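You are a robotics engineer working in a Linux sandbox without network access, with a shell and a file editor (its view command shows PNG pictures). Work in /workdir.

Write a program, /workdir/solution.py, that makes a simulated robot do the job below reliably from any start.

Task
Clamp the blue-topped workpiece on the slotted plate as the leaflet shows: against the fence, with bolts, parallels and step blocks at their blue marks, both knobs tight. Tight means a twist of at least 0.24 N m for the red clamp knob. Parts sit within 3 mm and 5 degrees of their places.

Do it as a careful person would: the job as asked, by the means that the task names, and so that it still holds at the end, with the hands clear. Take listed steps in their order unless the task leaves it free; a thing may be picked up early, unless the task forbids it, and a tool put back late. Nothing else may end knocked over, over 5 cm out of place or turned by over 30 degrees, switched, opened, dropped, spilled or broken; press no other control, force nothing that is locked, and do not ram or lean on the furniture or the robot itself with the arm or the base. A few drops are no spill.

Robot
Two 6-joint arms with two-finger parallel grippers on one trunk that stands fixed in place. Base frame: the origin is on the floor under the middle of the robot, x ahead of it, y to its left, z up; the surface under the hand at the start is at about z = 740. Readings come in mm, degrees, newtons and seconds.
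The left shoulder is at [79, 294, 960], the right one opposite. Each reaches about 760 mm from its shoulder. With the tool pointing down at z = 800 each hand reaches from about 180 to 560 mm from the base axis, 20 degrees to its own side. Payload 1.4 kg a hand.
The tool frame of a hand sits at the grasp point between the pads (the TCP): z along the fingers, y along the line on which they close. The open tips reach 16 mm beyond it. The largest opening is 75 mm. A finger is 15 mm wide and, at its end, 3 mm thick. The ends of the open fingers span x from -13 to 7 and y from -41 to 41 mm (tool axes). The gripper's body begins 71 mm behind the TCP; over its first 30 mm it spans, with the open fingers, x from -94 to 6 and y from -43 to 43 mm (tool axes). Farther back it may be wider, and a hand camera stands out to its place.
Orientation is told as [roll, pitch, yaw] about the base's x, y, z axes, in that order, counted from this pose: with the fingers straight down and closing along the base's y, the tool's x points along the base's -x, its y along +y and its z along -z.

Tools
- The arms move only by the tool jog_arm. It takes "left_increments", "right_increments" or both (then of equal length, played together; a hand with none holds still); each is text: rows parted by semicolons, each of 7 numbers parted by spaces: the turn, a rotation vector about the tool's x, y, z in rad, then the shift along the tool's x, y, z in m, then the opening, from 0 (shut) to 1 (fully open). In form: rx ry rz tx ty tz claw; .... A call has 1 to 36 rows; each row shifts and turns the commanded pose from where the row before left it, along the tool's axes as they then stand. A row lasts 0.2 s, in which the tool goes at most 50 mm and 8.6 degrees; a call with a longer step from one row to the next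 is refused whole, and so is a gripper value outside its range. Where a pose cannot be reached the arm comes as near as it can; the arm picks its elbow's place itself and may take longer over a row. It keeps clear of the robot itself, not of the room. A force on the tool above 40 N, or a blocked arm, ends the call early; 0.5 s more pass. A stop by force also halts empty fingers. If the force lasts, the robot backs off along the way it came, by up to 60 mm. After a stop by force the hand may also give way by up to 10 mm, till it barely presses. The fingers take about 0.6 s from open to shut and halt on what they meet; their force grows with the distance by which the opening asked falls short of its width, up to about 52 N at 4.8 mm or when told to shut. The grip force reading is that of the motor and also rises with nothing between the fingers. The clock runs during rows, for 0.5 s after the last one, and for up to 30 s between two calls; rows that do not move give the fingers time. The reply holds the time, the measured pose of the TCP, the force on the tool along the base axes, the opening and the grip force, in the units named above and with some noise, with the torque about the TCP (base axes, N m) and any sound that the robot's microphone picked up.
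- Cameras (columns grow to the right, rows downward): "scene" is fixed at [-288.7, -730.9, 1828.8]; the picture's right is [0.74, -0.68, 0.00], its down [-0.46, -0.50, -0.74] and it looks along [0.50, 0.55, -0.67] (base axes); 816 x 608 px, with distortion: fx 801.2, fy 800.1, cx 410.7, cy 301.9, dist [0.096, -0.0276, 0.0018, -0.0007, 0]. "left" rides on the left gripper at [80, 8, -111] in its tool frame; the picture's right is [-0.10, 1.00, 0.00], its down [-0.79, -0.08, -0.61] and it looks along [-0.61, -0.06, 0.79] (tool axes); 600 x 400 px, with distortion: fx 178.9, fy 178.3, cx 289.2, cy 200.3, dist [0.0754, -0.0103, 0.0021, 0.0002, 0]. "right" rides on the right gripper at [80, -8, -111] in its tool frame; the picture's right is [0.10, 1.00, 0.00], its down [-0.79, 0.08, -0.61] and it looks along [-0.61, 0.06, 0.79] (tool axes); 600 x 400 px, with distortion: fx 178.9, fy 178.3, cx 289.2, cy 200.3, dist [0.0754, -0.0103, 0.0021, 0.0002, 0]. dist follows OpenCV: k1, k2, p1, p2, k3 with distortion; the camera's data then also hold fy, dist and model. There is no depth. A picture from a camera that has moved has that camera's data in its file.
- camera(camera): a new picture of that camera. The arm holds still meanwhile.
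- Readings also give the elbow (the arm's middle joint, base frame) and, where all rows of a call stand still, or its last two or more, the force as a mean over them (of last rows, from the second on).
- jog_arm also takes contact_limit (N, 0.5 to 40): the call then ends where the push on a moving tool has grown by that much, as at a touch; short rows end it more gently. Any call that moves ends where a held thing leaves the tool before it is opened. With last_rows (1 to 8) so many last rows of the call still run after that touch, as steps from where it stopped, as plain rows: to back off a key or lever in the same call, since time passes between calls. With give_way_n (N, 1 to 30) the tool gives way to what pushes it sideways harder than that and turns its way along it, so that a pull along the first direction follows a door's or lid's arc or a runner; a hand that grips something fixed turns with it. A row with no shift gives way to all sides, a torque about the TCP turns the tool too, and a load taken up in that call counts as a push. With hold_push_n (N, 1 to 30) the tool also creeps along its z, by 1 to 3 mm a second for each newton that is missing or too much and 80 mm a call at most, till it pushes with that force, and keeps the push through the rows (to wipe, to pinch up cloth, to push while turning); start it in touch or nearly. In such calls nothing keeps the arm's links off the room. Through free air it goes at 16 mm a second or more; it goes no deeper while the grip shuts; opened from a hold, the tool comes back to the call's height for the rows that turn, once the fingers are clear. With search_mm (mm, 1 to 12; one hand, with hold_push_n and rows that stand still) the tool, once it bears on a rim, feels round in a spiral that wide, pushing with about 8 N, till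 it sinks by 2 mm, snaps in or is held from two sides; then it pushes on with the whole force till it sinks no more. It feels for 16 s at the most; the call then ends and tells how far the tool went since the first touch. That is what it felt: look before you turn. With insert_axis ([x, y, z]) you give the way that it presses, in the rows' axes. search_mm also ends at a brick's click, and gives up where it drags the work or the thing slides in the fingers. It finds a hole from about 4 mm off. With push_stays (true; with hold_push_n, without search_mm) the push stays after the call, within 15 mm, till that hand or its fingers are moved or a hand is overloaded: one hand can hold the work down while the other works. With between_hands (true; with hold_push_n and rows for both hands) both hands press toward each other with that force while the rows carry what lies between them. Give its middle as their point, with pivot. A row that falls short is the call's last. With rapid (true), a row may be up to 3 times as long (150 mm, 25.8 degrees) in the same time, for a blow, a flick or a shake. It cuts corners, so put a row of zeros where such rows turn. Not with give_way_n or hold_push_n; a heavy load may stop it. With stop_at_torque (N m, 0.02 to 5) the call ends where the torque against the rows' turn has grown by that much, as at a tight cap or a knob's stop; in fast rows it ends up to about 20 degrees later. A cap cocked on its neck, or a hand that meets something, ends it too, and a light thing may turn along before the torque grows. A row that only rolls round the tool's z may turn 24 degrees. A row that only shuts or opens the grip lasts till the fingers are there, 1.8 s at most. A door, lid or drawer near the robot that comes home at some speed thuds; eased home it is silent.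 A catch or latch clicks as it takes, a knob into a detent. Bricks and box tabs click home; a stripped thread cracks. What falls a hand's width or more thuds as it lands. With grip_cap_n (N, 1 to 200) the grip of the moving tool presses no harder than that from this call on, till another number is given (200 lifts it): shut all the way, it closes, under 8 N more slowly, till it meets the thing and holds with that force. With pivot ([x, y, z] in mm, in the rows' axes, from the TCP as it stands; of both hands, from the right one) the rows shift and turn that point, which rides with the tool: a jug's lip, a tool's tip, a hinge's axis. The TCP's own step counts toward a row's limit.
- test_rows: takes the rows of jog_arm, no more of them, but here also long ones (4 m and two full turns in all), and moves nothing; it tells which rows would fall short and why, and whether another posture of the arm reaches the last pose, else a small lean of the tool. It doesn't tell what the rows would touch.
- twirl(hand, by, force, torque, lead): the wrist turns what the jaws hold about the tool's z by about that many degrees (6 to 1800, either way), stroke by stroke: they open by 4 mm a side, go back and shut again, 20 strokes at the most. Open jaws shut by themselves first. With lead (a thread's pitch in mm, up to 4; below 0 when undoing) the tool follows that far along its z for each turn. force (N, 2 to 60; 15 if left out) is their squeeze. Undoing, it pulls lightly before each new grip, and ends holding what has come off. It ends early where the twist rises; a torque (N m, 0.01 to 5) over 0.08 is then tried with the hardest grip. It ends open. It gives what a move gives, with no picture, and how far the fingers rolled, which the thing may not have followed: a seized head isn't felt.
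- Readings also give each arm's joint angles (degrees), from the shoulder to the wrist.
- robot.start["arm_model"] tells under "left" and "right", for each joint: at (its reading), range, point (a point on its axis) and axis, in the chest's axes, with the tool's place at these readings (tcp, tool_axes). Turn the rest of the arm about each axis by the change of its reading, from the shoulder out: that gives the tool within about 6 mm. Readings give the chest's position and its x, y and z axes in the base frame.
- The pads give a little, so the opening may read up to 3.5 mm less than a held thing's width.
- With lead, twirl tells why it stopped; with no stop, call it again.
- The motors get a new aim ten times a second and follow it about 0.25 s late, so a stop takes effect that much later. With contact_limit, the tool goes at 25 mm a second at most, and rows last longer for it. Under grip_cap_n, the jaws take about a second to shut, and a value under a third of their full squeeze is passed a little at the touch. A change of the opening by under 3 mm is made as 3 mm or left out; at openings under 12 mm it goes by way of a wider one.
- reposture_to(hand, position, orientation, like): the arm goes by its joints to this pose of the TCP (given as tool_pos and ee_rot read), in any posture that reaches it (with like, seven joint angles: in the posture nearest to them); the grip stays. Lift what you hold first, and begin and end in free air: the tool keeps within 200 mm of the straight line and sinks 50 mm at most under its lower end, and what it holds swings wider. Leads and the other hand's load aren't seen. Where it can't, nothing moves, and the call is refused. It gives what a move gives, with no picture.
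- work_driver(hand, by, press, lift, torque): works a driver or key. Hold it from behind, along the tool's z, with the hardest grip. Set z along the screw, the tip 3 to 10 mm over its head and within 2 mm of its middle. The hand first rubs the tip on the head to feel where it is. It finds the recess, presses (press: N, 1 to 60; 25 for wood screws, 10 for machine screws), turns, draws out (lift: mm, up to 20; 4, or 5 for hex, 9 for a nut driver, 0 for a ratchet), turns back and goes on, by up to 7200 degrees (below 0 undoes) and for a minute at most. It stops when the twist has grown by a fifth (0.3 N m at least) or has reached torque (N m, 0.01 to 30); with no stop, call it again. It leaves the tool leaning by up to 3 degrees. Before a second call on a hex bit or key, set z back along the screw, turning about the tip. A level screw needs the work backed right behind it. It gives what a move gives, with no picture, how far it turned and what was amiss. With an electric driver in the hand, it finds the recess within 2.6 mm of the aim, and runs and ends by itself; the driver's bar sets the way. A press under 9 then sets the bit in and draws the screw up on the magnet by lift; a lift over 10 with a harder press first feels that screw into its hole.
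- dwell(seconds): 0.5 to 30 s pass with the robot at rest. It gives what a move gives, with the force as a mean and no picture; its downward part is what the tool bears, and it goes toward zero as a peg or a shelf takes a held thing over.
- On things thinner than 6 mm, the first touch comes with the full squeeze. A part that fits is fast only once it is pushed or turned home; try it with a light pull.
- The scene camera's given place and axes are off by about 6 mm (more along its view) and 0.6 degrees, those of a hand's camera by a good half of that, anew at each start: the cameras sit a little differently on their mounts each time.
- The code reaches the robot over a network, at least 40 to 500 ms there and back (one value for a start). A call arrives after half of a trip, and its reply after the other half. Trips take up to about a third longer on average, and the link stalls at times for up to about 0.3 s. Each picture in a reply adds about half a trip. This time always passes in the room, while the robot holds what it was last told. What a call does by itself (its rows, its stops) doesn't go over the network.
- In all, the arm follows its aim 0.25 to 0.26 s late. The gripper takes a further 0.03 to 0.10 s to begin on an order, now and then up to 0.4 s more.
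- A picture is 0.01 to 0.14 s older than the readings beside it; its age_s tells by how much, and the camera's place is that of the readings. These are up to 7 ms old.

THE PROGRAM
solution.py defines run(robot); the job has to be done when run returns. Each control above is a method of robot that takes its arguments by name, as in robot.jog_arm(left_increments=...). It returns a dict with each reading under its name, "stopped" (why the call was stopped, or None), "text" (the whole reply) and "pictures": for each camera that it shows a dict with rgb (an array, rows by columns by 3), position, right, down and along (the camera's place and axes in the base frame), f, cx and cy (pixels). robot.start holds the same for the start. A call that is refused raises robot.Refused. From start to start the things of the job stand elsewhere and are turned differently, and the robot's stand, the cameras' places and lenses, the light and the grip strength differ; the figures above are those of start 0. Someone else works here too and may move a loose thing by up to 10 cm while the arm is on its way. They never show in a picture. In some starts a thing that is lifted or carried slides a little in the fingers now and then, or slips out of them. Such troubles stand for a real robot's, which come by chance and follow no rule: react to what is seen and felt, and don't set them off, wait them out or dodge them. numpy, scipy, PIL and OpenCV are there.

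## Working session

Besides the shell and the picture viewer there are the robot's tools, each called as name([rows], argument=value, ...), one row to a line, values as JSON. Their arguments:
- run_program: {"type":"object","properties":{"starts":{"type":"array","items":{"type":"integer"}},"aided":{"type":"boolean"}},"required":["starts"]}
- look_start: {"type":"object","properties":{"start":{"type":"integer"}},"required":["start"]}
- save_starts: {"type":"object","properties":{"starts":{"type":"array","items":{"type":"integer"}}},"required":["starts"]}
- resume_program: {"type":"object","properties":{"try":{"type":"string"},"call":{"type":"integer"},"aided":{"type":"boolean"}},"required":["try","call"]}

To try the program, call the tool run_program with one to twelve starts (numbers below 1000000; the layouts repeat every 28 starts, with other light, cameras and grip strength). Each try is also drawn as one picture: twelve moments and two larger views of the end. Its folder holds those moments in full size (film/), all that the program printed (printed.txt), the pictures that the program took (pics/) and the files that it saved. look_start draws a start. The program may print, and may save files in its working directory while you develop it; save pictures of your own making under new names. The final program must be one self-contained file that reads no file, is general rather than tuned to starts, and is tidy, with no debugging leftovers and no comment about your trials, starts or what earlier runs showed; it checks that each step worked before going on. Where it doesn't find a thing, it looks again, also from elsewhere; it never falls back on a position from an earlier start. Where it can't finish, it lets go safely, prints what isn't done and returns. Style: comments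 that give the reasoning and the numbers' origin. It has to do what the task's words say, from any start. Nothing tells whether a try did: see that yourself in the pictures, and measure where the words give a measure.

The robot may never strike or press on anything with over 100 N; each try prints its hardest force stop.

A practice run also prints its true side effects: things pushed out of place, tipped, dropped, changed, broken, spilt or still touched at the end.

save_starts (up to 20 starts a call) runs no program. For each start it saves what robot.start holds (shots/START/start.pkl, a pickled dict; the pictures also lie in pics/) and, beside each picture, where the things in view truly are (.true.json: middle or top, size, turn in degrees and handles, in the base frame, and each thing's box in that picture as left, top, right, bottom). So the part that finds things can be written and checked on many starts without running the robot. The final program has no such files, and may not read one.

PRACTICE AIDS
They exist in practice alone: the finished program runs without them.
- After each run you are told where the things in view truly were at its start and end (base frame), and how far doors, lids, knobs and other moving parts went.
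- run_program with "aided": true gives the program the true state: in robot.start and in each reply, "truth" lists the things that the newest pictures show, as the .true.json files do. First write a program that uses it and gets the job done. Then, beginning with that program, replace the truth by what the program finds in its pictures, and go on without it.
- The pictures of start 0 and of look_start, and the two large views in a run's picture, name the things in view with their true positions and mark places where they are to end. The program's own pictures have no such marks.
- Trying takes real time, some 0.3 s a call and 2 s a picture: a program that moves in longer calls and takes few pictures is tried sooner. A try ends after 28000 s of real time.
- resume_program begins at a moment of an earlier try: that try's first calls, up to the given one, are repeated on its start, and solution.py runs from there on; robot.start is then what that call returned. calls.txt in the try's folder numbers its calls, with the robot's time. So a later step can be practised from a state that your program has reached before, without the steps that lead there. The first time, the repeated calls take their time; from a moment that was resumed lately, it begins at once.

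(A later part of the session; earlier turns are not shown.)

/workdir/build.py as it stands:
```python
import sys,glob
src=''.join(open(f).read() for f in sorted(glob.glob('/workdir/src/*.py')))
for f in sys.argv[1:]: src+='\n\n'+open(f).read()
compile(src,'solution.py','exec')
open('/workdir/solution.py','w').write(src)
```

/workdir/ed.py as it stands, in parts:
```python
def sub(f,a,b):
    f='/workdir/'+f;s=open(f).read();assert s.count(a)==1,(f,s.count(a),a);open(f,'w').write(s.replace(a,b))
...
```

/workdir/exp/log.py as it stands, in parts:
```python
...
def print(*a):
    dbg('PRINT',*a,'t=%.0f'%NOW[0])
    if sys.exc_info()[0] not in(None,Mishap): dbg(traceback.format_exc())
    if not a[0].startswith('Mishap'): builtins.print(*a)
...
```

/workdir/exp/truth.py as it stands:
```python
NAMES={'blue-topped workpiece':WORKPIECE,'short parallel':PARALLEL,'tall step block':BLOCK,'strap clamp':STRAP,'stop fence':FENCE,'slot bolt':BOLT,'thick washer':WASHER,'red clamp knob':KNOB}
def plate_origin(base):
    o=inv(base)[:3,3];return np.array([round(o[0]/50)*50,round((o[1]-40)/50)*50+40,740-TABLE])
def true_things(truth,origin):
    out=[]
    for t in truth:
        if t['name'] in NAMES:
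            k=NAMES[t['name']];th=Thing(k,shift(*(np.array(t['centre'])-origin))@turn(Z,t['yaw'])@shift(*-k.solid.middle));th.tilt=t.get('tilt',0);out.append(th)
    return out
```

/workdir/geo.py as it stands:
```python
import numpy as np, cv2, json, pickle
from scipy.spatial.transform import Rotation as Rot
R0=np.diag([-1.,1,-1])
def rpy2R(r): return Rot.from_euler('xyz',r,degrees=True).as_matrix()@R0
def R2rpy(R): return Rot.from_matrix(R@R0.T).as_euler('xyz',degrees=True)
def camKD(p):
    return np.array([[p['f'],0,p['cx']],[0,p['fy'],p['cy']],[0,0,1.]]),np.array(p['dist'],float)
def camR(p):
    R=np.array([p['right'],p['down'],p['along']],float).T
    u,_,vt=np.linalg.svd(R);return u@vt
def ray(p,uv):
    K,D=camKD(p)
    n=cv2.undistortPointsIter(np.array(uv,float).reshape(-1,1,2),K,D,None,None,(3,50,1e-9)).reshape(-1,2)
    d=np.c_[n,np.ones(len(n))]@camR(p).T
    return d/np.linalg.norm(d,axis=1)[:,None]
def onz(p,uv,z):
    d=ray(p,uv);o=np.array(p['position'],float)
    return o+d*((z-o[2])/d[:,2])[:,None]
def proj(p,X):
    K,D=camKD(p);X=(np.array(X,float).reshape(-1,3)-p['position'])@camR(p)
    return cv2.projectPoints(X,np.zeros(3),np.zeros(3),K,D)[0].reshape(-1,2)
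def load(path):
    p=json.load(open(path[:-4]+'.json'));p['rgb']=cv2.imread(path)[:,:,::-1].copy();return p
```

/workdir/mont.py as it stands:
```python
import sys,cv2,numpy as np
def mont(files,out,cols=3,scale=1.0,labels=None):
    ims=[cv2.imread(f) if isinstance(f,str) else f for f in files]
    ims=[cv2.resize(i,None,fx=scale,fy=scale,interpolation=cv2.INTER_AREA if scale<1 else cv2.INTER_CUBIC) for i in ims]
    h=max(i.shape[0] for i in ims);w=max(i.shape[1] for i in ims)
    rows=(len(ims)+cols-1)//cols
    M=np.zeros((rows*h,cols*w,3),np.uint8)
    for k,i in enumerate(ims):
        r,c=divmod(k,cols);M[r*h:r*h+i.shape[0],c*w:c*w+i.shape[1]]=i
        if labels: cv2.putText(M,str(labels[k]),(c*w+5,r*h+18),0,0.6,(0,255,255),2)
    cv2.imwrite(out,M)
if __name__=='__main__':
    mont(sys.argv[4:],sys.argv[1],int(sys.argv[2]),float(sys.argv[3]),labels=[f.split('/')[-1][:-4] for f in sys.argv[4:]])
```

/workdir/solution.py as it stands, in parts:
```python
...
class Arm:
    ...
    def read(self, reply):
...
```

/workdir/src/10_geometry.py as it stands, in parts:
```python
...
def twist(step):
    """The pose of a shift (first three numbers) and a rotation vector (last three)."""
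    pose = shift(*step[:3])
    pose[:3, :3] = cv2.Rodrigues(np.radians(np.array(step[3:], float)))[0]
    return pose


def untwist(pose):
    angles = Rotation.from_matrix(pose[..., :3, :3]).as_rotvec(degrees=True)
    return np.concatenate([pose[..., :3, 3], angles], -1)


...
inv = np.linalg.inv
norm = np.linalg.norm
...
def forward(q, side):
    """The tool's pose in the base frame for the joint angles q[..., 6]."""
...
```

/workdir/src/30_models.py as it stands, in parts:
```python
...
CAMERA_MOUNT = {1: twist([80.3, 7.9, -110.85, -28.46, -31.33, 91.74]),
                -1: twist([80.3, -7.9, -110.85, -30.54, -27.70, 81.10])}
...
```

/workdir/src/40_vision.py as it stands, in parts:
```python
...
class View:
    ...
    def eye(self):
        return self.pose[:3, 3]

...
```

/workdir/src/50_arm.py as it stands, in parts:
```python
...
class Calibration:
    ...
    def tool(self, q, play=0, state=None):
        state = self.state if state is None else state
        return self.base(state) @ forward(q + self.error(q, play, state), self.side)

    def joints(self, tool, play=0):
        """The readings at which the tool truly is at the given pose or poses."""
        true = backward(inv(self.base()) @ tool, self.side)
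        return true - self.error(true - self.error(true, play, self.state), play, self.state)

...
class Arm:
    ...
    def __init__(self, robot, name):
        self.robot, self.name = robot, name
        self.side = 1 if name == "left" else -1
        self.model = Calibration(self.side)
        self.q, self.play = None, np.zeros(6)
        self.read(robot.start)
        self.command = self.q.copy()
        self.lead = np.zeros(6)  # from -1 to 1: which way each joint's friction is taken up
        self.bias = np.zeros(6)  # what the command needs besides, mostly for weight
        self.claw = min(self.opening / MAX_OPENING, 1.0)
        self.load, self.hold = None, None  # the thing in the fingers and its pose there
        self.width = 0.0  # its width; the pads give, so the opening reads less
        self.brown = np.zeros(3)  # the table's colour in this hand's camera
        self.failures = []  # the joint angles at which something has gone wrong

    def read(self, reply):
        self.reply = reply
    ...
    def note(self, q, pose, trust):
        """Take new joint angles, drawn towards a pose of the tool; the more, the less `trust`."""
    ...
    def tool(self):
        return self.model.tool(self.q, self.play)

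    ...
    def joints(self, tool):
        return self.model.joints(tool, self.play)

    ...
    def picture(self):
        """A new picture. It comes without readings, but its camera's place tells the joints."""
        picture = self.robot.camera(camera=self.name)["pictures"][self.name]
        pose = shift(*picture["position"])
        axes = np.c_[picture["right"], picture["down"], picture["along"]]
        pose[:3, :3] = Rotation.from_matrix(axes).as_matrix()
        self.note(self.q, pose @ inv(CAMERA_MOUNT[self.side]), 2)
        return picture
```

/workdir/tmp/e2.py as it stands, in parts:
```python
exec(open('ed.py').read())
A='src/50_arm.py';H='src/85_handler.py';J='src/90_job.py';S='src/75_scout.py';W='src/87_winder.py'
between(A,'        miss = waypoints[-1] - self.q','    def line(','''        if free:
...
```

```bash
cd /workdir; export OMP_NUM_THREADS=1; cat > tmp/a.py <<'E'
from dev import *
import glob
np.set_printoptions(precision=2,suppress=True,linewidth=200)
def pairs(run):
    L=pickle.load(open(run+'/log.pkl','rb'));Q=L['q'];Y=L['sync']
    T=[float(l.split()[1]) for l in open(run+'/calls.txt')]
    ev=[(r[0],int(r[1]),'jog',r[8:14]) for r in Q]+[(r[0],int(r[1]),'sync',r[14:20]) for r in Y]
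    ev.sort(key=lambda e:e[0])
    out=[]
    for s in L['snaps']:
        t=T[min(s['call'],len(T))-1];side=1 if s['name']=='left' else -1
        R=[e for e in ev if e[1]==side and e[0]<t]
        if not len(R) or t-R[-1][0]>4: continue
        r=R[-1];a,b=forward(r[3],side),forward(s['q'],side)
        out.append((t,side,r[2],b[:3,3]-a[:3,3],a[:3,:3],untwist(inv(a)@b)[3:],t-r[0]))
    return out
for run in sorted(glob.glob('/workdir/runs/046*')):
    P=pairs(run)
    for sd in (1,-1):
        J=[p for p in P if p[1]==sd]
        A=np.vstack([np.c_[np.eye(3),p[4]] for p in J]);b=np.concatenate([p[3] for p in J]);w=np.ones(len(b))
        for _ in range(10):
            x=np.linalg.lstsq(A*w[:,None],b*w,rcond=None)[0];r=b-A@x;w=1/np.sqrt(1+(r/.3)**2)
        r=norm(r.reshape(-1,3),axis=1);k=np.array([p[2] for p in J])
        print(run[-8:],sd,'base',x[:3],'tool',x[3:],*['%s n=%d %s'%(n,(k==n).sum(),np.percentile(r[k==n],[50,90,100])) for n in('jog','sync')],'rot',np.median([p[5] for p in J],0))
E
python - < tmp/a.py
```

```text
start110 1 base [-0.44 -0.21  0.09] tool [ 0.09 -0.01  0.03] jog n=138 [0.25 0.42 0.65] sync n=94 [0.24 0.49 1.1 ] rot [ 0.02  0.01 -0.03]
start110 -1 base [ 0.77 -0.14 -0.11] tool [ 0.09  0.13 -0.12] jog n=46 [0.24 0.42 0.69] sync n=75 [0.23 0.45 1.18] rot [-0.02 -0.02 -0.06]
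start143 1 base [-0.36 -0.1   0.06] tool [ 0.06 -0.2  -0.07] jog n=89 [0.21 0.38 0.69] sync n=78 [0.25 0.43 0.95] rot [ 0.   -0.03  0.08]
start143 -1 base [ 0.91 -0.47  0.  ] tool [ 0.02 -0.   -0.06] jog n=97 [0.27 0.44 0.83] sync n=103 [0.26 0.4  1.12] rot [ 0.02 -0.05  0.03]
start146 1 base [-0.26 -0.25 -0.05] tool [ 0.09 -0.24 -0.02] jog n=68 [0.25 0.49 2.55] sync n=76 [0.29 0.44 0.82] rot [0.   0.03 0.09]
start146 -1 base [ 0.67  0.31 -0.01] tool [ 0.06 -0.06 -0.04] jog n=137 [0.27 0.44 1.13] sync n=129 [0.27 0.5  1.67] rot [-0.02 -0.04  0.05]
start149 1 base [-0.04  0.58  0.14] tool [ 0.17 -0.3   0.09] jog n=122 [0.23 0.41 1.08] sync n=154 [0.24 0.48 2.73] rot [0.03 0.03 0.12]
start149 -1 base [-0.7  -0.68 -0.06] tool [ 0.05 -0.14 -0.07] jog n=63 [0.22 0.42 0.7 ] sync n=51 [0.26 0.48 2.17] rot [0.   0.01 0.1 ]
start152 1 base [ 0.62  0.04 -0.09] tool [-0.07 -0.22 -0.34] jog n=65 [0.31 0.51 1.97] sync n=73 [0.24 0.47 0.99] rot [-0.   -0.11  0.12]
start152 -1 base [-0.53  0.7   0.06] tool [ 0.04 -0.07 -0.15] jog n=139 [0.26 0.5  1.76] sync n=141 [0.29 0.46 0.97] rot [-0.   -0.1   0.06]
start156 1 base [0.2  0.6  0.05] tool [ 0.11 -0.17 -0.11] jog n=94 [0.25 0.47 2.79] sync n=93 [0.23 0.39 1.18] rot [-0.03 -0.03  0.1 ]
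start156 -1 base [-0.77 -0.46 -0.08] tool [ 0.02 -0.03 -0.19] jog n=102 [0.26 0.39 2.1 ] sync n=111 [0.24 0.44 1.56] rot [-0.03 -0.06  0.05]
start158 1 base [-0.27  0.35  0.03] tool [-0.01 -0.07 -0.17] jog n=42 [0.27 0.42 1.87] sync n=32 [0.27 0.52 0.6 ] rot [ 0.   -0.05  0.02]
start158 -1 base [ 0.14 -1.06 -0.1 ] tool [ 0.02  0.04 -0.17] jog n=122 [0.23 0.41 1.36] sync n=157 [0.24 0.44 0.97] rot [ 0.04 -0.07 -0.02]
start159 1 base [-0.01  0.66 -0.01] tool [ 0.12 -0.15 -0.09] jog n=148 [ 0.48  5.42 60.  ] sync n=68 [ 0.27  2.61 49.38] rot [-0.01 -0.    0.06]
start159 -1 base [-0.62 -0.71  0.02] tool [ 0.05 -0.01 -0.07] jog n=123 [ 0.3   2.94 71.23] sync n=78 [ 0.25 11.38 33.01] rot [-0.04 -0.04  0.03]
start160 1 base [ 0.14 -0.65  0.19] tool [ 0.22 -0.02  0.13] jog n=57 [0.23 0.39 0.94] sync n=46 [0.25 0.43 1.17] rot [ 0.02 -0.04 -0.03]
start160 -1 base [ 0.8   0.92 -0.09] tool [ 0.07  0.14 -0.13] jog n=93 [0.24 0.38 0.78] sync n=129 [0.24 0.42 2.47] rot [ 0.02 -0.06 -0.06]
start163 1 base [-0.27 -0.4   0.05] tool [ 0.12 -0.1  -0.01] jog n=49 [0.25 0.42 0.52] sync n=61 [0.25 0.42 0.94] rot [-0.01  0.01  0.03]
start163 -1 base [ 1.06  0.32 -0.05] tool [ 0.04  0.06 -0.08] jog n=307 [0.25 0.48 3.37] sync n=208 [0.24 0.44 2.29] rot [-0.04 -0.04 -0.  ]
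start164 1 base [ 0.4  -0.21  0.16] tool [-2.05 -0.39  2.93] jog n=201 [0.24 0.4  1.67] sync n=69 [0.24 0.47 1.02] rot [0.06 0.   0.05]
start164 -1 base [-0.35  0.83 -0.12] tool [ 0.05  0.01 -0.07] jog n=23 [0.23 0.33 1.65] sync n=48 [0.23 0.47 0.8 ] rot [ 0.01 -0.01  0.03]
start165 1 base [ 0.4  -0.15  0.  ] tool [ 0.06 -0.11 -0.08] jog n=69 [0.25 0.39 1.98] sync n=72 [0.21 0.36 0.73] rot [ 0.05 -0.    0.01]
start165 -1 base [-0.49  0.65 -0.04] tool [ 0.08  0.04 -0.03] jog n=134 [0.24 0.4  1.83] sync n=137 [0.24 0.39 1.43] rot [ 0.01  0.   -0.01]
```

```bash
cd /workdir; cat ed.py; python - <<'E'
from ed import *
sub('src/50_arm.py','''        """A new picture. It comes without readings, but its camera's place tells the joints."""
''','''        """A new picture. It comes without readings, but its camera's place tells whether the arm
        has crept on since the last."""
''')
sub('src/50_arm.py','''        self.note(self.q, pose @ inv(CAMERA_MOUNT[self.side]), 2)
''','''        tool = forward(self.q, self.side)
        gap = untwist(inv(tool) @ pose @ inv(CAMERA_MOUNT[self.side]))
        # Up to 4 mm of the gap are steady, partly in the tool's axes and partly in the base's.
        terms = np.c_[np.eye(6), np.r_[tool[:3, :3].T, np.zeros((3, 3))]]
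        self.gaps = np.r_[self.gaps, np.c_[terms, gap]]
        steady = terms @ np.linalg.lstsq(self.gaps[:, :-1], self.gaps[:, -1], rcond=None)[0]
        self.note(self.q, tool @ twist(gap - steady), 2)
''')
sub('src/50_arm.py','''        self.failures = []  # the joint angles at which something has gone wrong
''','''        self.failures = []  # the joint angles at which something has gone wrong
        self.gaps = np.zeros((0, 10))  # equations for the gap between readings and camera places
''')
E
awk '/STEP step block/{f=1} /STEP strap/{f=0} f' runs/046_start149/dbg.txt | grep -vE "^     (load|grip|settle|sight)|^    snap|   wind|!! send" | cut -c1-230 | head -90; cat src/75_scout.py
```

```text
def sub(f,a,b):
    f='/workdir/'+f;s=open(f).read();assert s.count(a)==1,(f,s.count(a),a);open(f,'w').write(s.replace(a,b))
def between(f,a,b,new):
    f='/workdir/'+f;s=open(f).read();i=s.index(a);j=s.index(b,i) if b else len(s);open(f,'w').write(s[:i]+new+s[j:])
STEP step block -1
   sightings step block [115, 116] 0.72+0.45 [137. 115.  -7.] | 0.68+0.26 [132. 121. -22.]
   sightings strap [115, 116] 0.42+0.14 [135. 105. -20.] | 0.35+0.10 [146. 128. -16.]
  inspect step block (137.4 114.9 -29.9 yaw 149.2 tilt 0.0) err [ 0.4 -0.1  0.6] yaw -1 cpu 74
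 pick step block left cost 8.2 w 25 tilt 30 q [ 11.  61.  63.  23.  78. -13.] hold [  2.   0.  30. 174.   0. -47.] to (-125.0 40.0 -30.0 yaw 60.0 tilt 0.0)
   track step block (137.0 114.4 -30.1 yaw 149.0 tilt 0.0) moved [ 0.1  0.6 -0.2  0.   0.1 -0.2] err [-0.  -0.5  0.4] yaw -1
   track step block (137.3 114.6 -30.3 yaw 149.7 tilt 0.1) moved [-0.2 -0.3 -0.1  0.   0.   0.6] err [ 0.3 -0.4  0.2] yaw -0
   see_load SLID (127.2 115.7 7.6 yaw 149.6 tilt 2.8) err [ 0.3 -0.5  0.1] yaw -0 T2
   see_load SLID (-132.1 44.2 -21.8 yaw 59.6 tilt 1.1) err [-0.8  0.   0.7] yaw -0 T1
   see_load  (-126.6 41.6 -13.9 yaw 59.9 tilt 0.6) err [-0.4 -0.5  0.6] yaw -0 T1
   see_load  (-120.8 38.7 -20.7 yaw 59.9 tilt 1.0) err [-0.2 -0.1 -0.2] yaw -0 T2
   see_load  (-122.4 39.3 -25.4 yaw 59.9 tilt 0.6) err [-0.6 -0.6  0.1] yaw -0 T1
  approach ->0.1 (-123.6 39.9 -29.9 yaw 60.0 tilt 0.1) F [-3.5, 1.6, 1.0]
  feel_load (-124.6 39.9 -29.9 yaw 59.8 tilt 0.3) err [-0.6 -0.2 -0.4] yaw -0 T1
  touch_down off 0.4 (-124.6 39.9 -29.9 yaw 59.8 tilt 0.3) aim (-125.0 40.0 -30.0 yaw 60.0 tilt 0.0)
   track step block (-124.2 40.5 -30.1 yaw 59.8 tilt 0.1) moved [ 0.8  1.  -0.1  0.   0.1 -0.2] err [-0.2  0.6  0.4] yaw -0
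   sightings step block [126, 127] 0.79+0.57 [-124.   40.   -7.] | 0.60+0.37 [-119.   48.  -22.] | 0.34+0.18 [-111.   66.   -9.]
   sightings strap [126, 127] 0.43+0.26 [-117.   51.  -26.] | 0.44+0.28 [-113.   61.    3.] | 0.42+0.15 [-127.   35.  -25.] | 0.36+0.08 [-112.   36.  -18.]
  inspect step block (-123.4 40.0 -29.9 yaw 60.4 tilt 0.2) err [ 0.5 -0.   0.6] yaw 0 cpu 79
 pick step block right cost 2.8 w 27 tilt 7 q [ 53.  60.  59.  58.  82. -97.] hold [  -5.    9.   38.  123. -123.   -8.] to (0.0 -78.2 0.0 yaw -90.0 tilt 0.0)
   track step block (-123.5 40.9 -30.0 yaw 59.0 tilt 0.3) moved [ 0.7  0.5 -0.1  0.  -0.  -1.4] err [0.4 0.8 0.5] yaw -1
   track step block (-123.6 40.7 -30.2 yaw 58.6 tilt 0.3) moved [-0.2  0.  -0.1  0.  -0.  -0.4] err [0.3 0.7 0.3] yaw -1
   see_load SLID (-128.2 38.2 18.5 yaw 58.9 tilt 1.3) err [-0.8  0.4 -1. ] yaw -1 T1
   see_load  (-10.6 -79.2 59.7 yaw -89.8 tilt 2.0) err [ 2.1  0.2 -0.8] yaw -1 T2
   see_load  (3.6 -76.5 9.4 yaw -90.1 tilt 1.2) err [ 1.2  0.2 -2.1] yaw -1 T1
   see_load  (-0.6 -78.6 1.1 yaw -89.7 tilt 0.1) err [ 1.4  0.4 -1.4] yaw -1 T1
   see_load  (1.0 -77.2 6.5 yaw -89.6 tilt 0.7) err [ 1.8 -0.5 -2. ] yaw -1
  approach ->0.1 (1.2 -77.3 0.1 yaw -89.6 tilt 0.4) F [0.8, 1.0, -1.5]
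  feel_load (-2.0 -78.2 0.1 yaw -90.3 tilt 0.3) err [-0.  -0.3 -0.4] yaw -1 T1
  touch_down off 2.0 (-2.0 -78.2 0.1 yaw -90.3 tilt 0.3) aim (0.0 -78.2 0.0 yaw -90.0 tilt 0.0)
   see_load  (-1.1 -78.2 8.8 yaw -89.9 tilt 0.8) err [-0.4 -0.4  0.3] yaw -1
   see_load  (1.3 -77.2 5.7 yaw -89.9 tilt 1.1) err [-0.  -0.4  0.2] yaw -1
  approach ->1.0 (1.6 -77.0 1.0 yaw -89.9 tilt 0.5) F [-8.8, -4.5, -2.3]
  feel_load (0.1 -77.9 0.1 yaw -90.1 tilt 0.3) err [ 0.   0.1 -0.4] yaw -1
  touch_down off 0.4 (0.1 -77.9 0.1 yaw -90.1 tilt 0.3) aim (0.0 -78.2 0.0 yaw -90.0 tilt 0.0)
   track step block (-1.1 -77.7 -0.0 yaw -90.5 tilt 0.0) moved [ 0.1 -1.8 -0.  -0.  -0.  -0.5] err [-0.1  0.3  0.5] yaw -2
  review step block (-0.7 -77.7 -0.1 yaw -88.6 tilt 0.0) err [0.3 0.3 0.4] yaw 0
DONE step block -1 (-0.7 -77.7 -0.1 yaw -88.6 tilt 0.0) call 519 t=832 cpu 81
STEP step block 1
   sightings step block [142, 143] 0.69+0.46 [266. 283.  -8.] | 0.55+0.09 [267. 293. -24.]
   sightings strap [142, 143] 0.52+0.14 [274. 287. -29.] | 0.41+0.08 [261. 295. -17.]
  inspect step block (264.8 283.3 -30.1 yaw 53.6 tilt 0.0) err [4.8 3.3 0.4] yaw -1 cpu 84
 pick step block left cost 10.7 w 18 tilt 60 q [-11.  75.  46.  -1.  59. -15.] hold [ 27. -13.  36. -91. -91.  52.] to (0.0 78.2 0.0 yaw 90.0 tilt 0.0)
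   track step block (261.9 282.9 -31.1 yaw 54.2 tilt 0.0) moved [-2.1  2.  -1.   0.   0.   0.6] err [ 1.9  2.8 -0.6] yaw -1
   track step block (261.1 282.3 -31.3 yaw 53.6 tilt 0.1) moved [-0.9  0.3 -0.1  0.  -0.  -0.5] err [ 1.1  2.3 -0.8] yaw -1
   see_load  (248.0 278.4 -4.0 yaw 65.6 tilt 3.2) err [-0.8  3.9  2.4] yaw 1 T4
  !! HALT the left arm was stopped (stopped in row 8 (left hand): the held thing left the tool; the commanded pose is now the measured one) [-0.24 50.22 63.7   7.8  71.51 -5.89] ["left joints allow a turn about the tool's z of: [1
  !! MISHAP the left arm was stopped (stopped in row 8 (left hand): the held thing left the tool; the commanded pose is now the measured one) [-0.22 50.18 64.09  7.79 71.42 -5.9 ] from [-10.13  67.28  47.39   4.08  57.55 -14.55] t
PRINT Mishap: the left arm was stopped (stopped in row 8 (left hand): the held thing left the tool; the commanded pose is now the measured one). t=874
   sightings step block [147, 148] -0.02+0.24 [224. 190. 117.]
  inspect step block None  cpu 85
   sightings step block [149, 150] -0.12+0.24 [221. 197. 112.]
  inspect step block None  cpu 86
   sightings step block [151, 152, 153] 0.78+0.45 [237. 317. -17.] | 0.56+0.25 [238. 297. -18.] | 0.34+0.33 [ 60. 132.  -6.] | 0.43+0.11 [226. 308.  -9.]
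   sightings step block [154, 155] 0.85+0.45 [237. 318. -17.] | 0.67+0.22 [235. 301. -14.] | 0.43+0.22 [217. 317.  -5.] | 0.53+0.06 [222. 320. -25.]
   sightings strap [154, 155] 0.68+0.22 [233. 319. -14.] | 0.60+0.21 [246. 316. -23.] | 0.39+0.17 [268. 291. -22.] | 0.36+0.19 [263. 319. -27.]
  inspect step block (228.0 297.1 -17.5 yaw -25.2 tilt 90.0) err [1.6 2.5 0.5] yaw -1 T90 cpu 91
PRINT Mishap: neither arm has a way to take a step block as it is needed. t=916
   sightings step block [156, 157] 0.74+0.46 [241. 318. -18.] | 0.72+0.21 [238. 303. -13.]
   sightings strap [156, 157] 0.48+0.29 [268. 321. -22.] | 0.37+0.15 [226. 318.   3.] | 0.30+0.22 [256. 300. -24.] | 0.22+0.21 [243. 326. -20.]
  inspect step block (260.9 308.7 -17.5 yaw -114.4 tilt 90.0) err [4.4 3.  0.5] yaw -70 T90 cpu 95
 pick step block left cost 8.6 w 27 tilt 53 q [-11.  72.  52.   4.  61. -19.] hold [ -14.    9.   36. -106.  106.  -36.] to (-125.0 110.0 -30.0 yaw 150.0 tilt 0.0)
   track step block (257.7 308.1 -18.4 yaw -114.2 tilt 90.0) moved [ 2.  -0.9  2.7  0.   0.2  0. ] err [ 1.2  2.3 -0.4] yaw -69 T90
   track step block (257.1 308.4 -17.8 yaw -114.6 tilt 90.0) moved [-0.2  0.6  0.6 -0.  -0.4  0. ] err [0.7 2.7 0.2] yaw -70 T90
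   see_load  (245.5 307.0 11.6 yaw -115.5 tilt 87.3) err [0.2 2.7 1.6] yaw -70 T92
   see_load  (-127.2 108.2 -17.9 yaw 151.1 tilt 2.3) err [-0.6 -0.1 -0.4] yaw -85 T90
   see_load  (-124.9 109.4 -26.6 yaw 150.5 tilt 1.3) err [ 0.1 -0.1 -0.1] yaw -126 T89
  approach ->-0.2 (-124.2 111.3 -30.2 yaw 150.3 tilt 0.3) F [-1.8, 2.4, 1.6]
  feel_load (-124.5 111.6 -30.0 yaw 150.3 tilt 0.1) err [ 0.5  0.6 -0.5] yaw -171 T90
  touch_down off 1.7 (-124.5 111.6 -30.0 yaw 150.3 tilt 0.1) aim (-125.0 110.0 -30.0 yaw 150.0 tilt 0.0)
   track step block (-124.6 111.5 -30.0 yaw 150.3 tilt 0.0) moved [ 0.8  0.1 -0.  -0.  -0.   0.3] err [-0.6  0.4  0.5] yaw -180 T90
   sightings step block [165, 166] 0.81+0.52 [-124.  112.   -8.] | 0.53+0.29 [-132.  115.  -23.] | 0.44+0.34 [-125.  130.  -23.]
   sightings strap [165, 166] 0.31+0.24 [-117.   99.  -18.] | 0.34+0.10 [-120.  126.  -23.]
  inspect step block (-123.8 111.6 -30.0 yaw 149.8 tilt 0.1) err [0.1 0.6 0.5] yaw 180 T90 cpu 101
 pick step block left cost 2.1 w 27 tilt 0 q [ 19.  28. 119.  29.  87.  83.] hold [ -8.  -9.  37. 127. 127.   0.] to (0.0 78.2 0.0 yaw 90.0 tilt 0.0)
   track step block (-124.1 111.8 -30.1 yaw 150.2 tilt 0.1) moved [ 0.3 -0.  -0.1 -0.  -0.   0.4] err [-0.1  0.7  0.4] yaw -180 T90
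   track step block (-124.0 111.7 -30.2 yaw 150.2 tilt 0.1) moved [-0.1  0.1 -0.1 -0.  -0.   0. ] err [-0.1  0.6  0.3] yaw -180 T90
   see_load  (-128.2 114.6 19.0 yaw 150.5 tilt 0.9) err [0.1 0.5 0.5] yaw -16 T91
   see_load  (-2.4 82.4 13.4 yaw 90.2 tilt 0.1) err [ 0.7  0.4 -0.1] yaw -88 T90
   see_load  (2.3 76.0 4.4 yaw 89.9 tilt 0.5) err [ 0.1  0.  -0.1] yaw 91 T90
   see_load  (1.1 77.7 3.9 yaw 89.7 tilt 0.5) err [ 0.9  0.6 -0.6] yaw 41 T90
  approach ->-0.7 (-1.6 78.6 -0.7 yaw 89.8 tilt 0.5) F [-5.1, 0.8, -0.4]
  feel_load (-2.0 78.8 0.2 yaw 89.9 tilt 0.5) err [ 0.1  0.6 -0.3] yaw -29 T91
  touch_down off 2.0 (-2.0 78.8 0.2 yaw 89.9 tilt 0.5) aim (0.0 78.2 0.0 yaw 90.0 tilt 0.0)
   see_load  (1.7 76.8 5.5 yaw 89.6 tilt 0.6) err [ 0.4 -0.2 -0. ] yaw 95 T90
   see_load  (2.4 77.7 6.3 yaw 89.9 tilt 0.8) err [ 0.1  0.7 -0.2] yaw 75 T90
  approach ->0.0 (1.0 78.4 0.0 yaw 90.2 tilt 0.5) F [-4.3, 2.2, -0.2]
  feel_load (0.9 78.4 0.2 yaw 90.1 tilt 0.4) err [ 0.8  0.3 -0.3] yaw 39 T90
  touch_down off 0.9 (0.9 78.4 0.2 yaw 90.1 tilt 0.4) aim (0.0 78.2 0.0 yaw 90.0 tilt 0.0)
   track step block (0.2 78.1 -0.0 yaw 89.4 tilt 0.0) moved [ 0.1  1.2 -0.   0.  -0.  -0.6] err [0.2 0.1 0.5] yaw -179 T90


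# ---------------------------------------------------------------- finding the parts

class Scout:
    """Finds the parts and keeps track of them."""

    # Table points that together show each arm's half of the bench; more for a second round.
    TOURS = [{1: [(-140, 40), (-130, 230), (0, 280), (185, 265), (140, 70)],
              -1: [(-140, -120), (-140, -310), (-20, -280), (110, -290), (100, -170)]},
             {1: [(-120, 140), (-60, 320), (60, 200), (100, 320), (230, 290), (120, 0)],
              -1: [(-120, -30), (-80, -220), (-100, -400), (30, -390), (30, -210), (190, -330),
                   (130, -90)]}]
    # True parts score 1.0 to 1.7 from close by and a little less from afar; chance gives up to 0.8.
    LIKELY, SURE, CLEAR = 0.65, 0.9, 1.1

    def __init__(self, rig):
        self.rig, self.bench = rig, rig.bench
        self.latest = None  # the last view that was taken of the plate

    def tour(self, arm, number):
        return [view for x, y in self.TOURS[number % 2][arm.side]
                for view in self.rig.look(arm, (x, y, TABLE), 230, radius=90)]

    def survey(self):
        """Calibrate the arms and find the fixtures and the parts."""
        bench, views = self.bench, []
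        for arm in self.rig.arms:
            self.rig.calibrate(arm)
            views += self.tour(arm, 0)
        bench.fixtures[LEAFLET] = find_leaflet(views)
        del bench.zones[LEAFLET_ZONE]
        board = find_board(views)
        if board.support > 0.3:
            bench.fixtures[BOARD] = board.pose
        # What is found masks its place for the rest, so the clearest sightings go first. Before
        # all come the bolts, whose shiny ends look like other parts lying behind them.
        self.assign(views, bench.missing(BOLT), self.SURE)
        self.assign(views, bench.missing(), self.CLEAR)
        self.assign(views, bench.missing(), self.LIKELY)
        if bench.missing():
            views += self.tour(self.rig.arms[1], 1) + self.tour(self.rig.arms[0], 1)
            self.assign(views, bench.missing(), self.LIKELY)
        bench.chart(views)
        del bench.zones[TALL_ZONE]
        bench.begun = True

    def sightings(self, views, kind, centre, half, spots, but, expected=()):
        """Sightings round a point, scored also by where they lie; `but` are the things sought."""
        fixtures, others = self.bench.fixtures, self.bench.solids(but)
        seats = [fixtures[BOARD] @ place for place in BOARD_PLACES.get(kind, []) if BOARD in fixtures]
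        seats = [pose for pose in seats if norm((kind.middle(pose) - centre)[:2]) < half]
        found = find(views, kind, self.bench.ground(centre, half), others, spots, expected, seats)
        missed = [pose for thing in but if thing.kind is kind for pose in thing.not_at]
        for s in found:
            s.score -= 0.2 * max(kind.matches(s.pose, missed) - 1, 0)
            # A piece of something bigger can look like a part; so can the leaflet's margin.
            s.score -= 0.8 * ramp(crowding(s.views, kind, s.pose, others), 0.25, 0.65)
            s.score -= 0.5 * (LEAFLET.distance(apply(inv(fixtures[LEAFLET]), s.middle[None]))[0] < 3)
        if kind is PARALLEL:
            found = [s for s in found if not on_plate(s.middle)]
            found += parallels_on_plate(views, centre, half, others, expected) if self.bench.begun else []
        found.sort(key=lambda s: -s.score)
        return [s for s in found if not any(
            t.overlaps(s) for t in self.bench.things if t.pose is not None and t not in but)]

    def assign(self, views, things, least, centre=np.zeros(3), half=500):
        """Give the things the best sightings round a point."""
        missing, seen = list(things), []
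        if any(thing.kind is FENCE for thing in things):
            missing += [Thing(CAP), Thing(CAP)]
        kinds = dict.fromkeys(thing.kind for thing in missing)
        found = [s for kind in kinds for s in self.sightings(views, kind, centre, half, 11, things)]
        for sighting in found:
            # Far from the plate lie the other jobs' parts, some of which look much alike.
            sighting.score -= max(norm(sighting.middle) - 400, 0) / 300
        for sighting in sorted(found, key=lambda s: -s.score):
            takers = [thing for thing in missing if thing.kind is sighting.kind]
            if takers and sighting.score > least and not any(t.overlaps(sighting) for t in seen):
                takers[0].pose = sighting.pose
                if sighting.score > self.CLEAR:
                    takers[0].last_known = sighting.pose
                missing.remove(takers[0])
                seen.append(takers[0])

    def views_of(self, point, distance, radius, count, avoid=()):
        """Views of a point from different sides, by the nearer arm if it can."""
        views = []
        for arm in sorted(self.rig.arms, key=lambda arm: norm(arm.shoulder - point)):
            while len(views) < count:
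                more = self.rig.look(arm, point, distance, radius=radius, tilt=35, avoid=[*views, *avoid])
                if not more:
                    break
                views += more
        if not views:
            raise Mishap("neither arm can get a view of a part")
        return views

    def inspect(self, thing, sure, tried):
        """Look closely at where a thing should be, and renew its pose; None if it is not there.
        The views are unlike those in `tried`, to which they are added."""
        kind, centre = thing.kind, thing.middle
        views = self.views_of(centre, 140, kind.solid.radius, 2, tried[-4:])
        tried += views
        expected = [thing.pose, thing.goal] if thing.near_goal() else [thing.pose]
        found = self.sightings(views, kind, centre, 35, 2, [thing], expected)
        # Where it is known to have been, less proof will do; it may lie against a dark background.
        known = [] if thing.last_known is None else [thing.last_known]
        found = [s for s in found if s.score + 0.2 * kind.matches(s.pose, known) > sure]
        # Its own shadow can score as well as a black part, so where it is expected comes first.
        best = max(found, default=None, key=lambda s: s.score + 0.4 * kind.matches(s.pose, expected[:1]))
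        thing.pose = best and best.pose
        if thing.pose is not None and not thing.near_goal():
            self.ground(thing, views)
        for rival in (STRAP, BLOCK, CAP):
            if thing.pose is not None and rival.paint is kind.paint and rival is not kind:
                if any(s.score > best.score and thing.overlaps(s)
                       for s in self.sightings(views, rival, thing.middle, 25, 1, [thing])):
                    thing.pose = None

    def ground(self, thing, views):
        """Pictures tell height only to 2 or 3 mm, so a part that near a support is set on it."""
        levels = np.array([TABLE, TABLE + 8, 0] + [TABLE + 17] * (thing.kind is WASHER))
        gaps = levels - thing.kind.solid.lowest(thing.pose)
        if abs(gaps).min() < 3.5:
            pose = raised(thing.pose, gaps[abs(gaps).argmin()])
            thing.pose = Fit(views, thing.kind.solid, pose, flat_doubt(pose, 2, 1, 0.1),
                             self.bench.solids([thing])).pose

    def review(self, things, sideways=1.5, height=0.15):
        """Measure built-in parts, whose height is known, from two sides; returns whether they
        all show as they should."""
        middle = np.mean([thing.middle for thing in things], 0)
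        radius = max(norm(thing.middle - middle) + thing.kind.solid.radius for thing in things)
        views, sound = self.views_of(middle, max(130, 2.5 * radius), radius, 2), True
        for thing in things:
            near, far = (Fit(views, thing.kind.solid, thing.pose, flat_doubt(thing.pose, doubt, 2, height),
                             self.bench.solids([thing])) for doubt in (sideways, 4.5))
            fit = far if far.merit > 1.2 * near.merit else near
            thing.pose = fit.pose
            sound &= fit.support > 0.3 or fit.count < 30  # a true fit has 0.4 to 0.8
        self.latest = views[-1]
        return sound

    def still_there(self, thing):
        """Whether a built-in part is in its place; in doubt it is given a closer look."""
        fit = Fit([self.latest], thing.kind.solid, thing.pose, flat_doubt(thing.pose, 1, 1, 0.15),
                  self.bench.solids([thing]))
        return fit.support > 0.45 or fit.count < 20 or self.review([thing]) and thing.error() < 3

    def locate(self, thing):
        """Make sure of a thing's pose; if it has gone, search round its place and then all over."""
        known = thing.last_known
        last = thing.pose if known is None else known
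        centre, tried = None if last is None else thing.kind.middle(last), []
        for attempt in range(6):
            if attempt == 1 and known is not None:
                thing.pose = known
            elif attempt in (2, 3) and last is not None:
                views = self.views_of(centre * [1, 1, 0] + [0, 0, TABLE], 120 + 50 * attempt, 90, 3)
                self.assign(views, [thing], self.LIKELY, centre, 150)
            elif attempt > 1:
                views = [view for arm in self.rig.arms for view in self.tour(arm, attempt)]
                self.assign(views, [thing], self.LIKELY)
            if thing.pose is not None:
                self.inspect(thing, self.SURE - 0.035 * attempt, tried)
            if thing.pose is not None:
                break
        else:
            raise Mishap(f"a {thing.kind.name} was not found")
        # A block may have tumbled; of the two poses that look alike, it takes the lesser turn.
        if thing.kind is BLOCK and known is not None and norm((thing.middle - centre)[:2]) < 120:
            thing.pose = thing.last_known = min(thing.pose, thing.pose @ ON_BACK,
                                                key=lambda pose: norm(untwist(inv(known) @ pose)[3:]))
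```

```bash
cd /workdir; grep -n -A22 "def step_block" src/35_parts.py; grep -n -B3 -A3 "^ON_BACK" src/35_parts.py; python - <<'E'
import json,glob
for f in glob.glob('shots/149/pics/*.true.json'):
    d=json.load(open(f))
    for t in (d if isinstance(d,list) else d.get('things',[])):
        if 'step' in t['name']: print(t)
E
for d in runs/0{35,39,41,42,46}_*; do awk -v d=$d '/^STEP/{s=$2} /HALT.*left the tool/&&s=="step"{print d, "drop"} /inspect step block.*T[0-9][0-9]/{print d, $0}' $d/dbg.txt | cut -c1-150; done
```

```text
171:def step_block():
172-    steps = [(9 * i - 22.5, 22.5, 9 * i, 9 * i + 9) for i in range(5)]
173-    slabs = [box(x0, x1, -12.5, 12.5, z0, z1) for x0, x1, z0, z1 in steps]
174-    lengthwise = [Pinch(shift((x0 + x1) / 2) @ ACROSS_X, x1 - x0, (-12.5, 12.5, z0, z1))
175-                  for x0, x1, z0, z1 in steps[2:]]
176-    return Kind("step block", Solid(*slabs), black, slabs, turns(1),
177-                [turn(X, 90), turn(X, -90), turn(Y, -135)], [Pinch(ACROSS_Y, 25, *steps), *lengthwise],
178-                faces=unit(np.array([(-1, 0, 1), (0, 1, 0), (0, -1, 0)])),
179-                leans=[turn(X, 20), turn(X, -20), turn(Y, -45)])
180-
181-
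182-def strap():
183-    nose = np.vstack([box(-35, -21, -12, 12, 0, 5), box(-27, -21, -12, 12, 10, 10)])
184-    pieces = [nose, box(5, 35, -12, 12, 0, 10), box(-21, 5, 4.75, 12, 0, 10),
185-              box(-21, 5, -12, -4.75, 0, 10)]
186-    return Kind("strap", Solid(*pieces), black, pieces, turns(1),
187-                [turn(X, 180), turn(X, 90), turn(X, -90), turn(Y, 90)],
188-                [Pinch(ACROSS_Y, 24, (-30, 35, 0, 10)), Pinch(ACROSS_X, 70, (-12, 12, 0, 5)),
189-                 Pinch(shift(z=5) @ ACROSS_Z, 10, (5, 35, -12, 12))])
190-
191-
192-def fence():
193-    body = box(-28, 28, -7, 7, 10, 38)
239-WORKPIECE, PARALLEL, BLOCK, STRAP = workpiece(), parallel(), step_block(), strap()
240-FENCE, BOLT, WASHER, KNOB, CAP = fence(), bolt(), washer(), knob(), bearing_cap()
241-# Turned thus onto its back, a step block looks just as it does standing.
242:ON_BACK = about(np.array([0, 0, 22.5]), turn(Y, 45) @ turn(X, 180) @ turn(Y, -45))
243-
244-
245-# ---------------------------------------------------------------- fixtures
{'name': 'tall step block', 'centre': [637.0, 155.0, 762.0], 'size': [45.0, 25.0, 45.0], 'yaw': 150.0, 'tilt': 0, 'foot_top_z': [740.0, 785.0], 'box': [470, 295, 501, 326]}
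{'name': 'tall step block', 'centre': [760.0, 320.0, 762.0], 'size': [45.0, 25.0, 45.0], 'yaw': 55.0, 'tilt': 0, 'foot_top_z': [740.0, 785.0], 'box': [472, 207, 488, 244]}
{'name': 'tall step block', 'centre': [637.0, 155.0, 762.0], 'size': [45.0, 25.0, 45.0], 'yaw': 150.0, 'tilt': 0, 'foot_top_z': [740.0, 785.0], 'box': [451, 255, 484, 273]}
{'name': 'tall step block', 'centre': [760.0, 320.0, 762.0], 'size': [45.0, 25.0, 45.0], 'yaw': 55.0, 'tilt': 0, 'foot_top_z': [740.0, 785.0], 'box': [482, 281, 504, 302]}
{'name': 'tall step block', 'centre': [637.0, 155.0, 762.0], 'size': [45.0, 25.0, 45.0], 'yaw': 150.0, 'tilt': 0, 'foot_top_z': [740.0, 785.0], 'box': [291, 232, 306, 247]}
{'name': 'tall step block', 'centre': [760.0, 320.0, 762.0], 'size': [45.0, 25.0, 45.0], 'yaw': 55.0, 'tilt': 0, 'foot_top_z': [740.0, 785.0]}
runs/039_start60 drop
runs/039_start60   inspect step block (133.1 138.1 -7.5 yaw 78.2 tilt 90.0) err [-0.9  0.5  0.5] yaw 1 T90 cpu 208
runs/039_start81 drop
runs/039_start81   inspect step block (129.8 -14.7 -17.5 yaw -98.1 tilt 90.0) err [-0.5  0.5  0.5] yaw -0 T90 cpu 86
runs/039_start81   inspect step block (-111.2 83.0 -17.3 yaw -33.6 tilt 90.2) err [0.3 0.3 0.6] yaw 0 T90 cpu 92
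runs/046_start143 drop
runs/046_start149 drop
runs/046_start149   inspect step block (228.0 297.1 -17.5 yaw -25.2 tilt 90.0) err [1.6 2.5 0.5] yaw -1 T90 cpu 91
runs/046_start149   inspect step block (260.9 308.7 -17.5 yaw -114.4 tilt 90.0) err [4.4 3.  0.5] yaw -70 T90 cpu 95
runs/046_start149   inspect step block (-123.8 111.6 -30.0 yaw 149.8 tilt 0.1) err [0.1 0.6 0.5] yaw 180 T90 cpu 101
```

```bash
cd /workdir; python build.py exp/truth.py exp/log.py; python -c "import ast;ast.parse(open('solution.py').read())"
```

```text
(no output)
```

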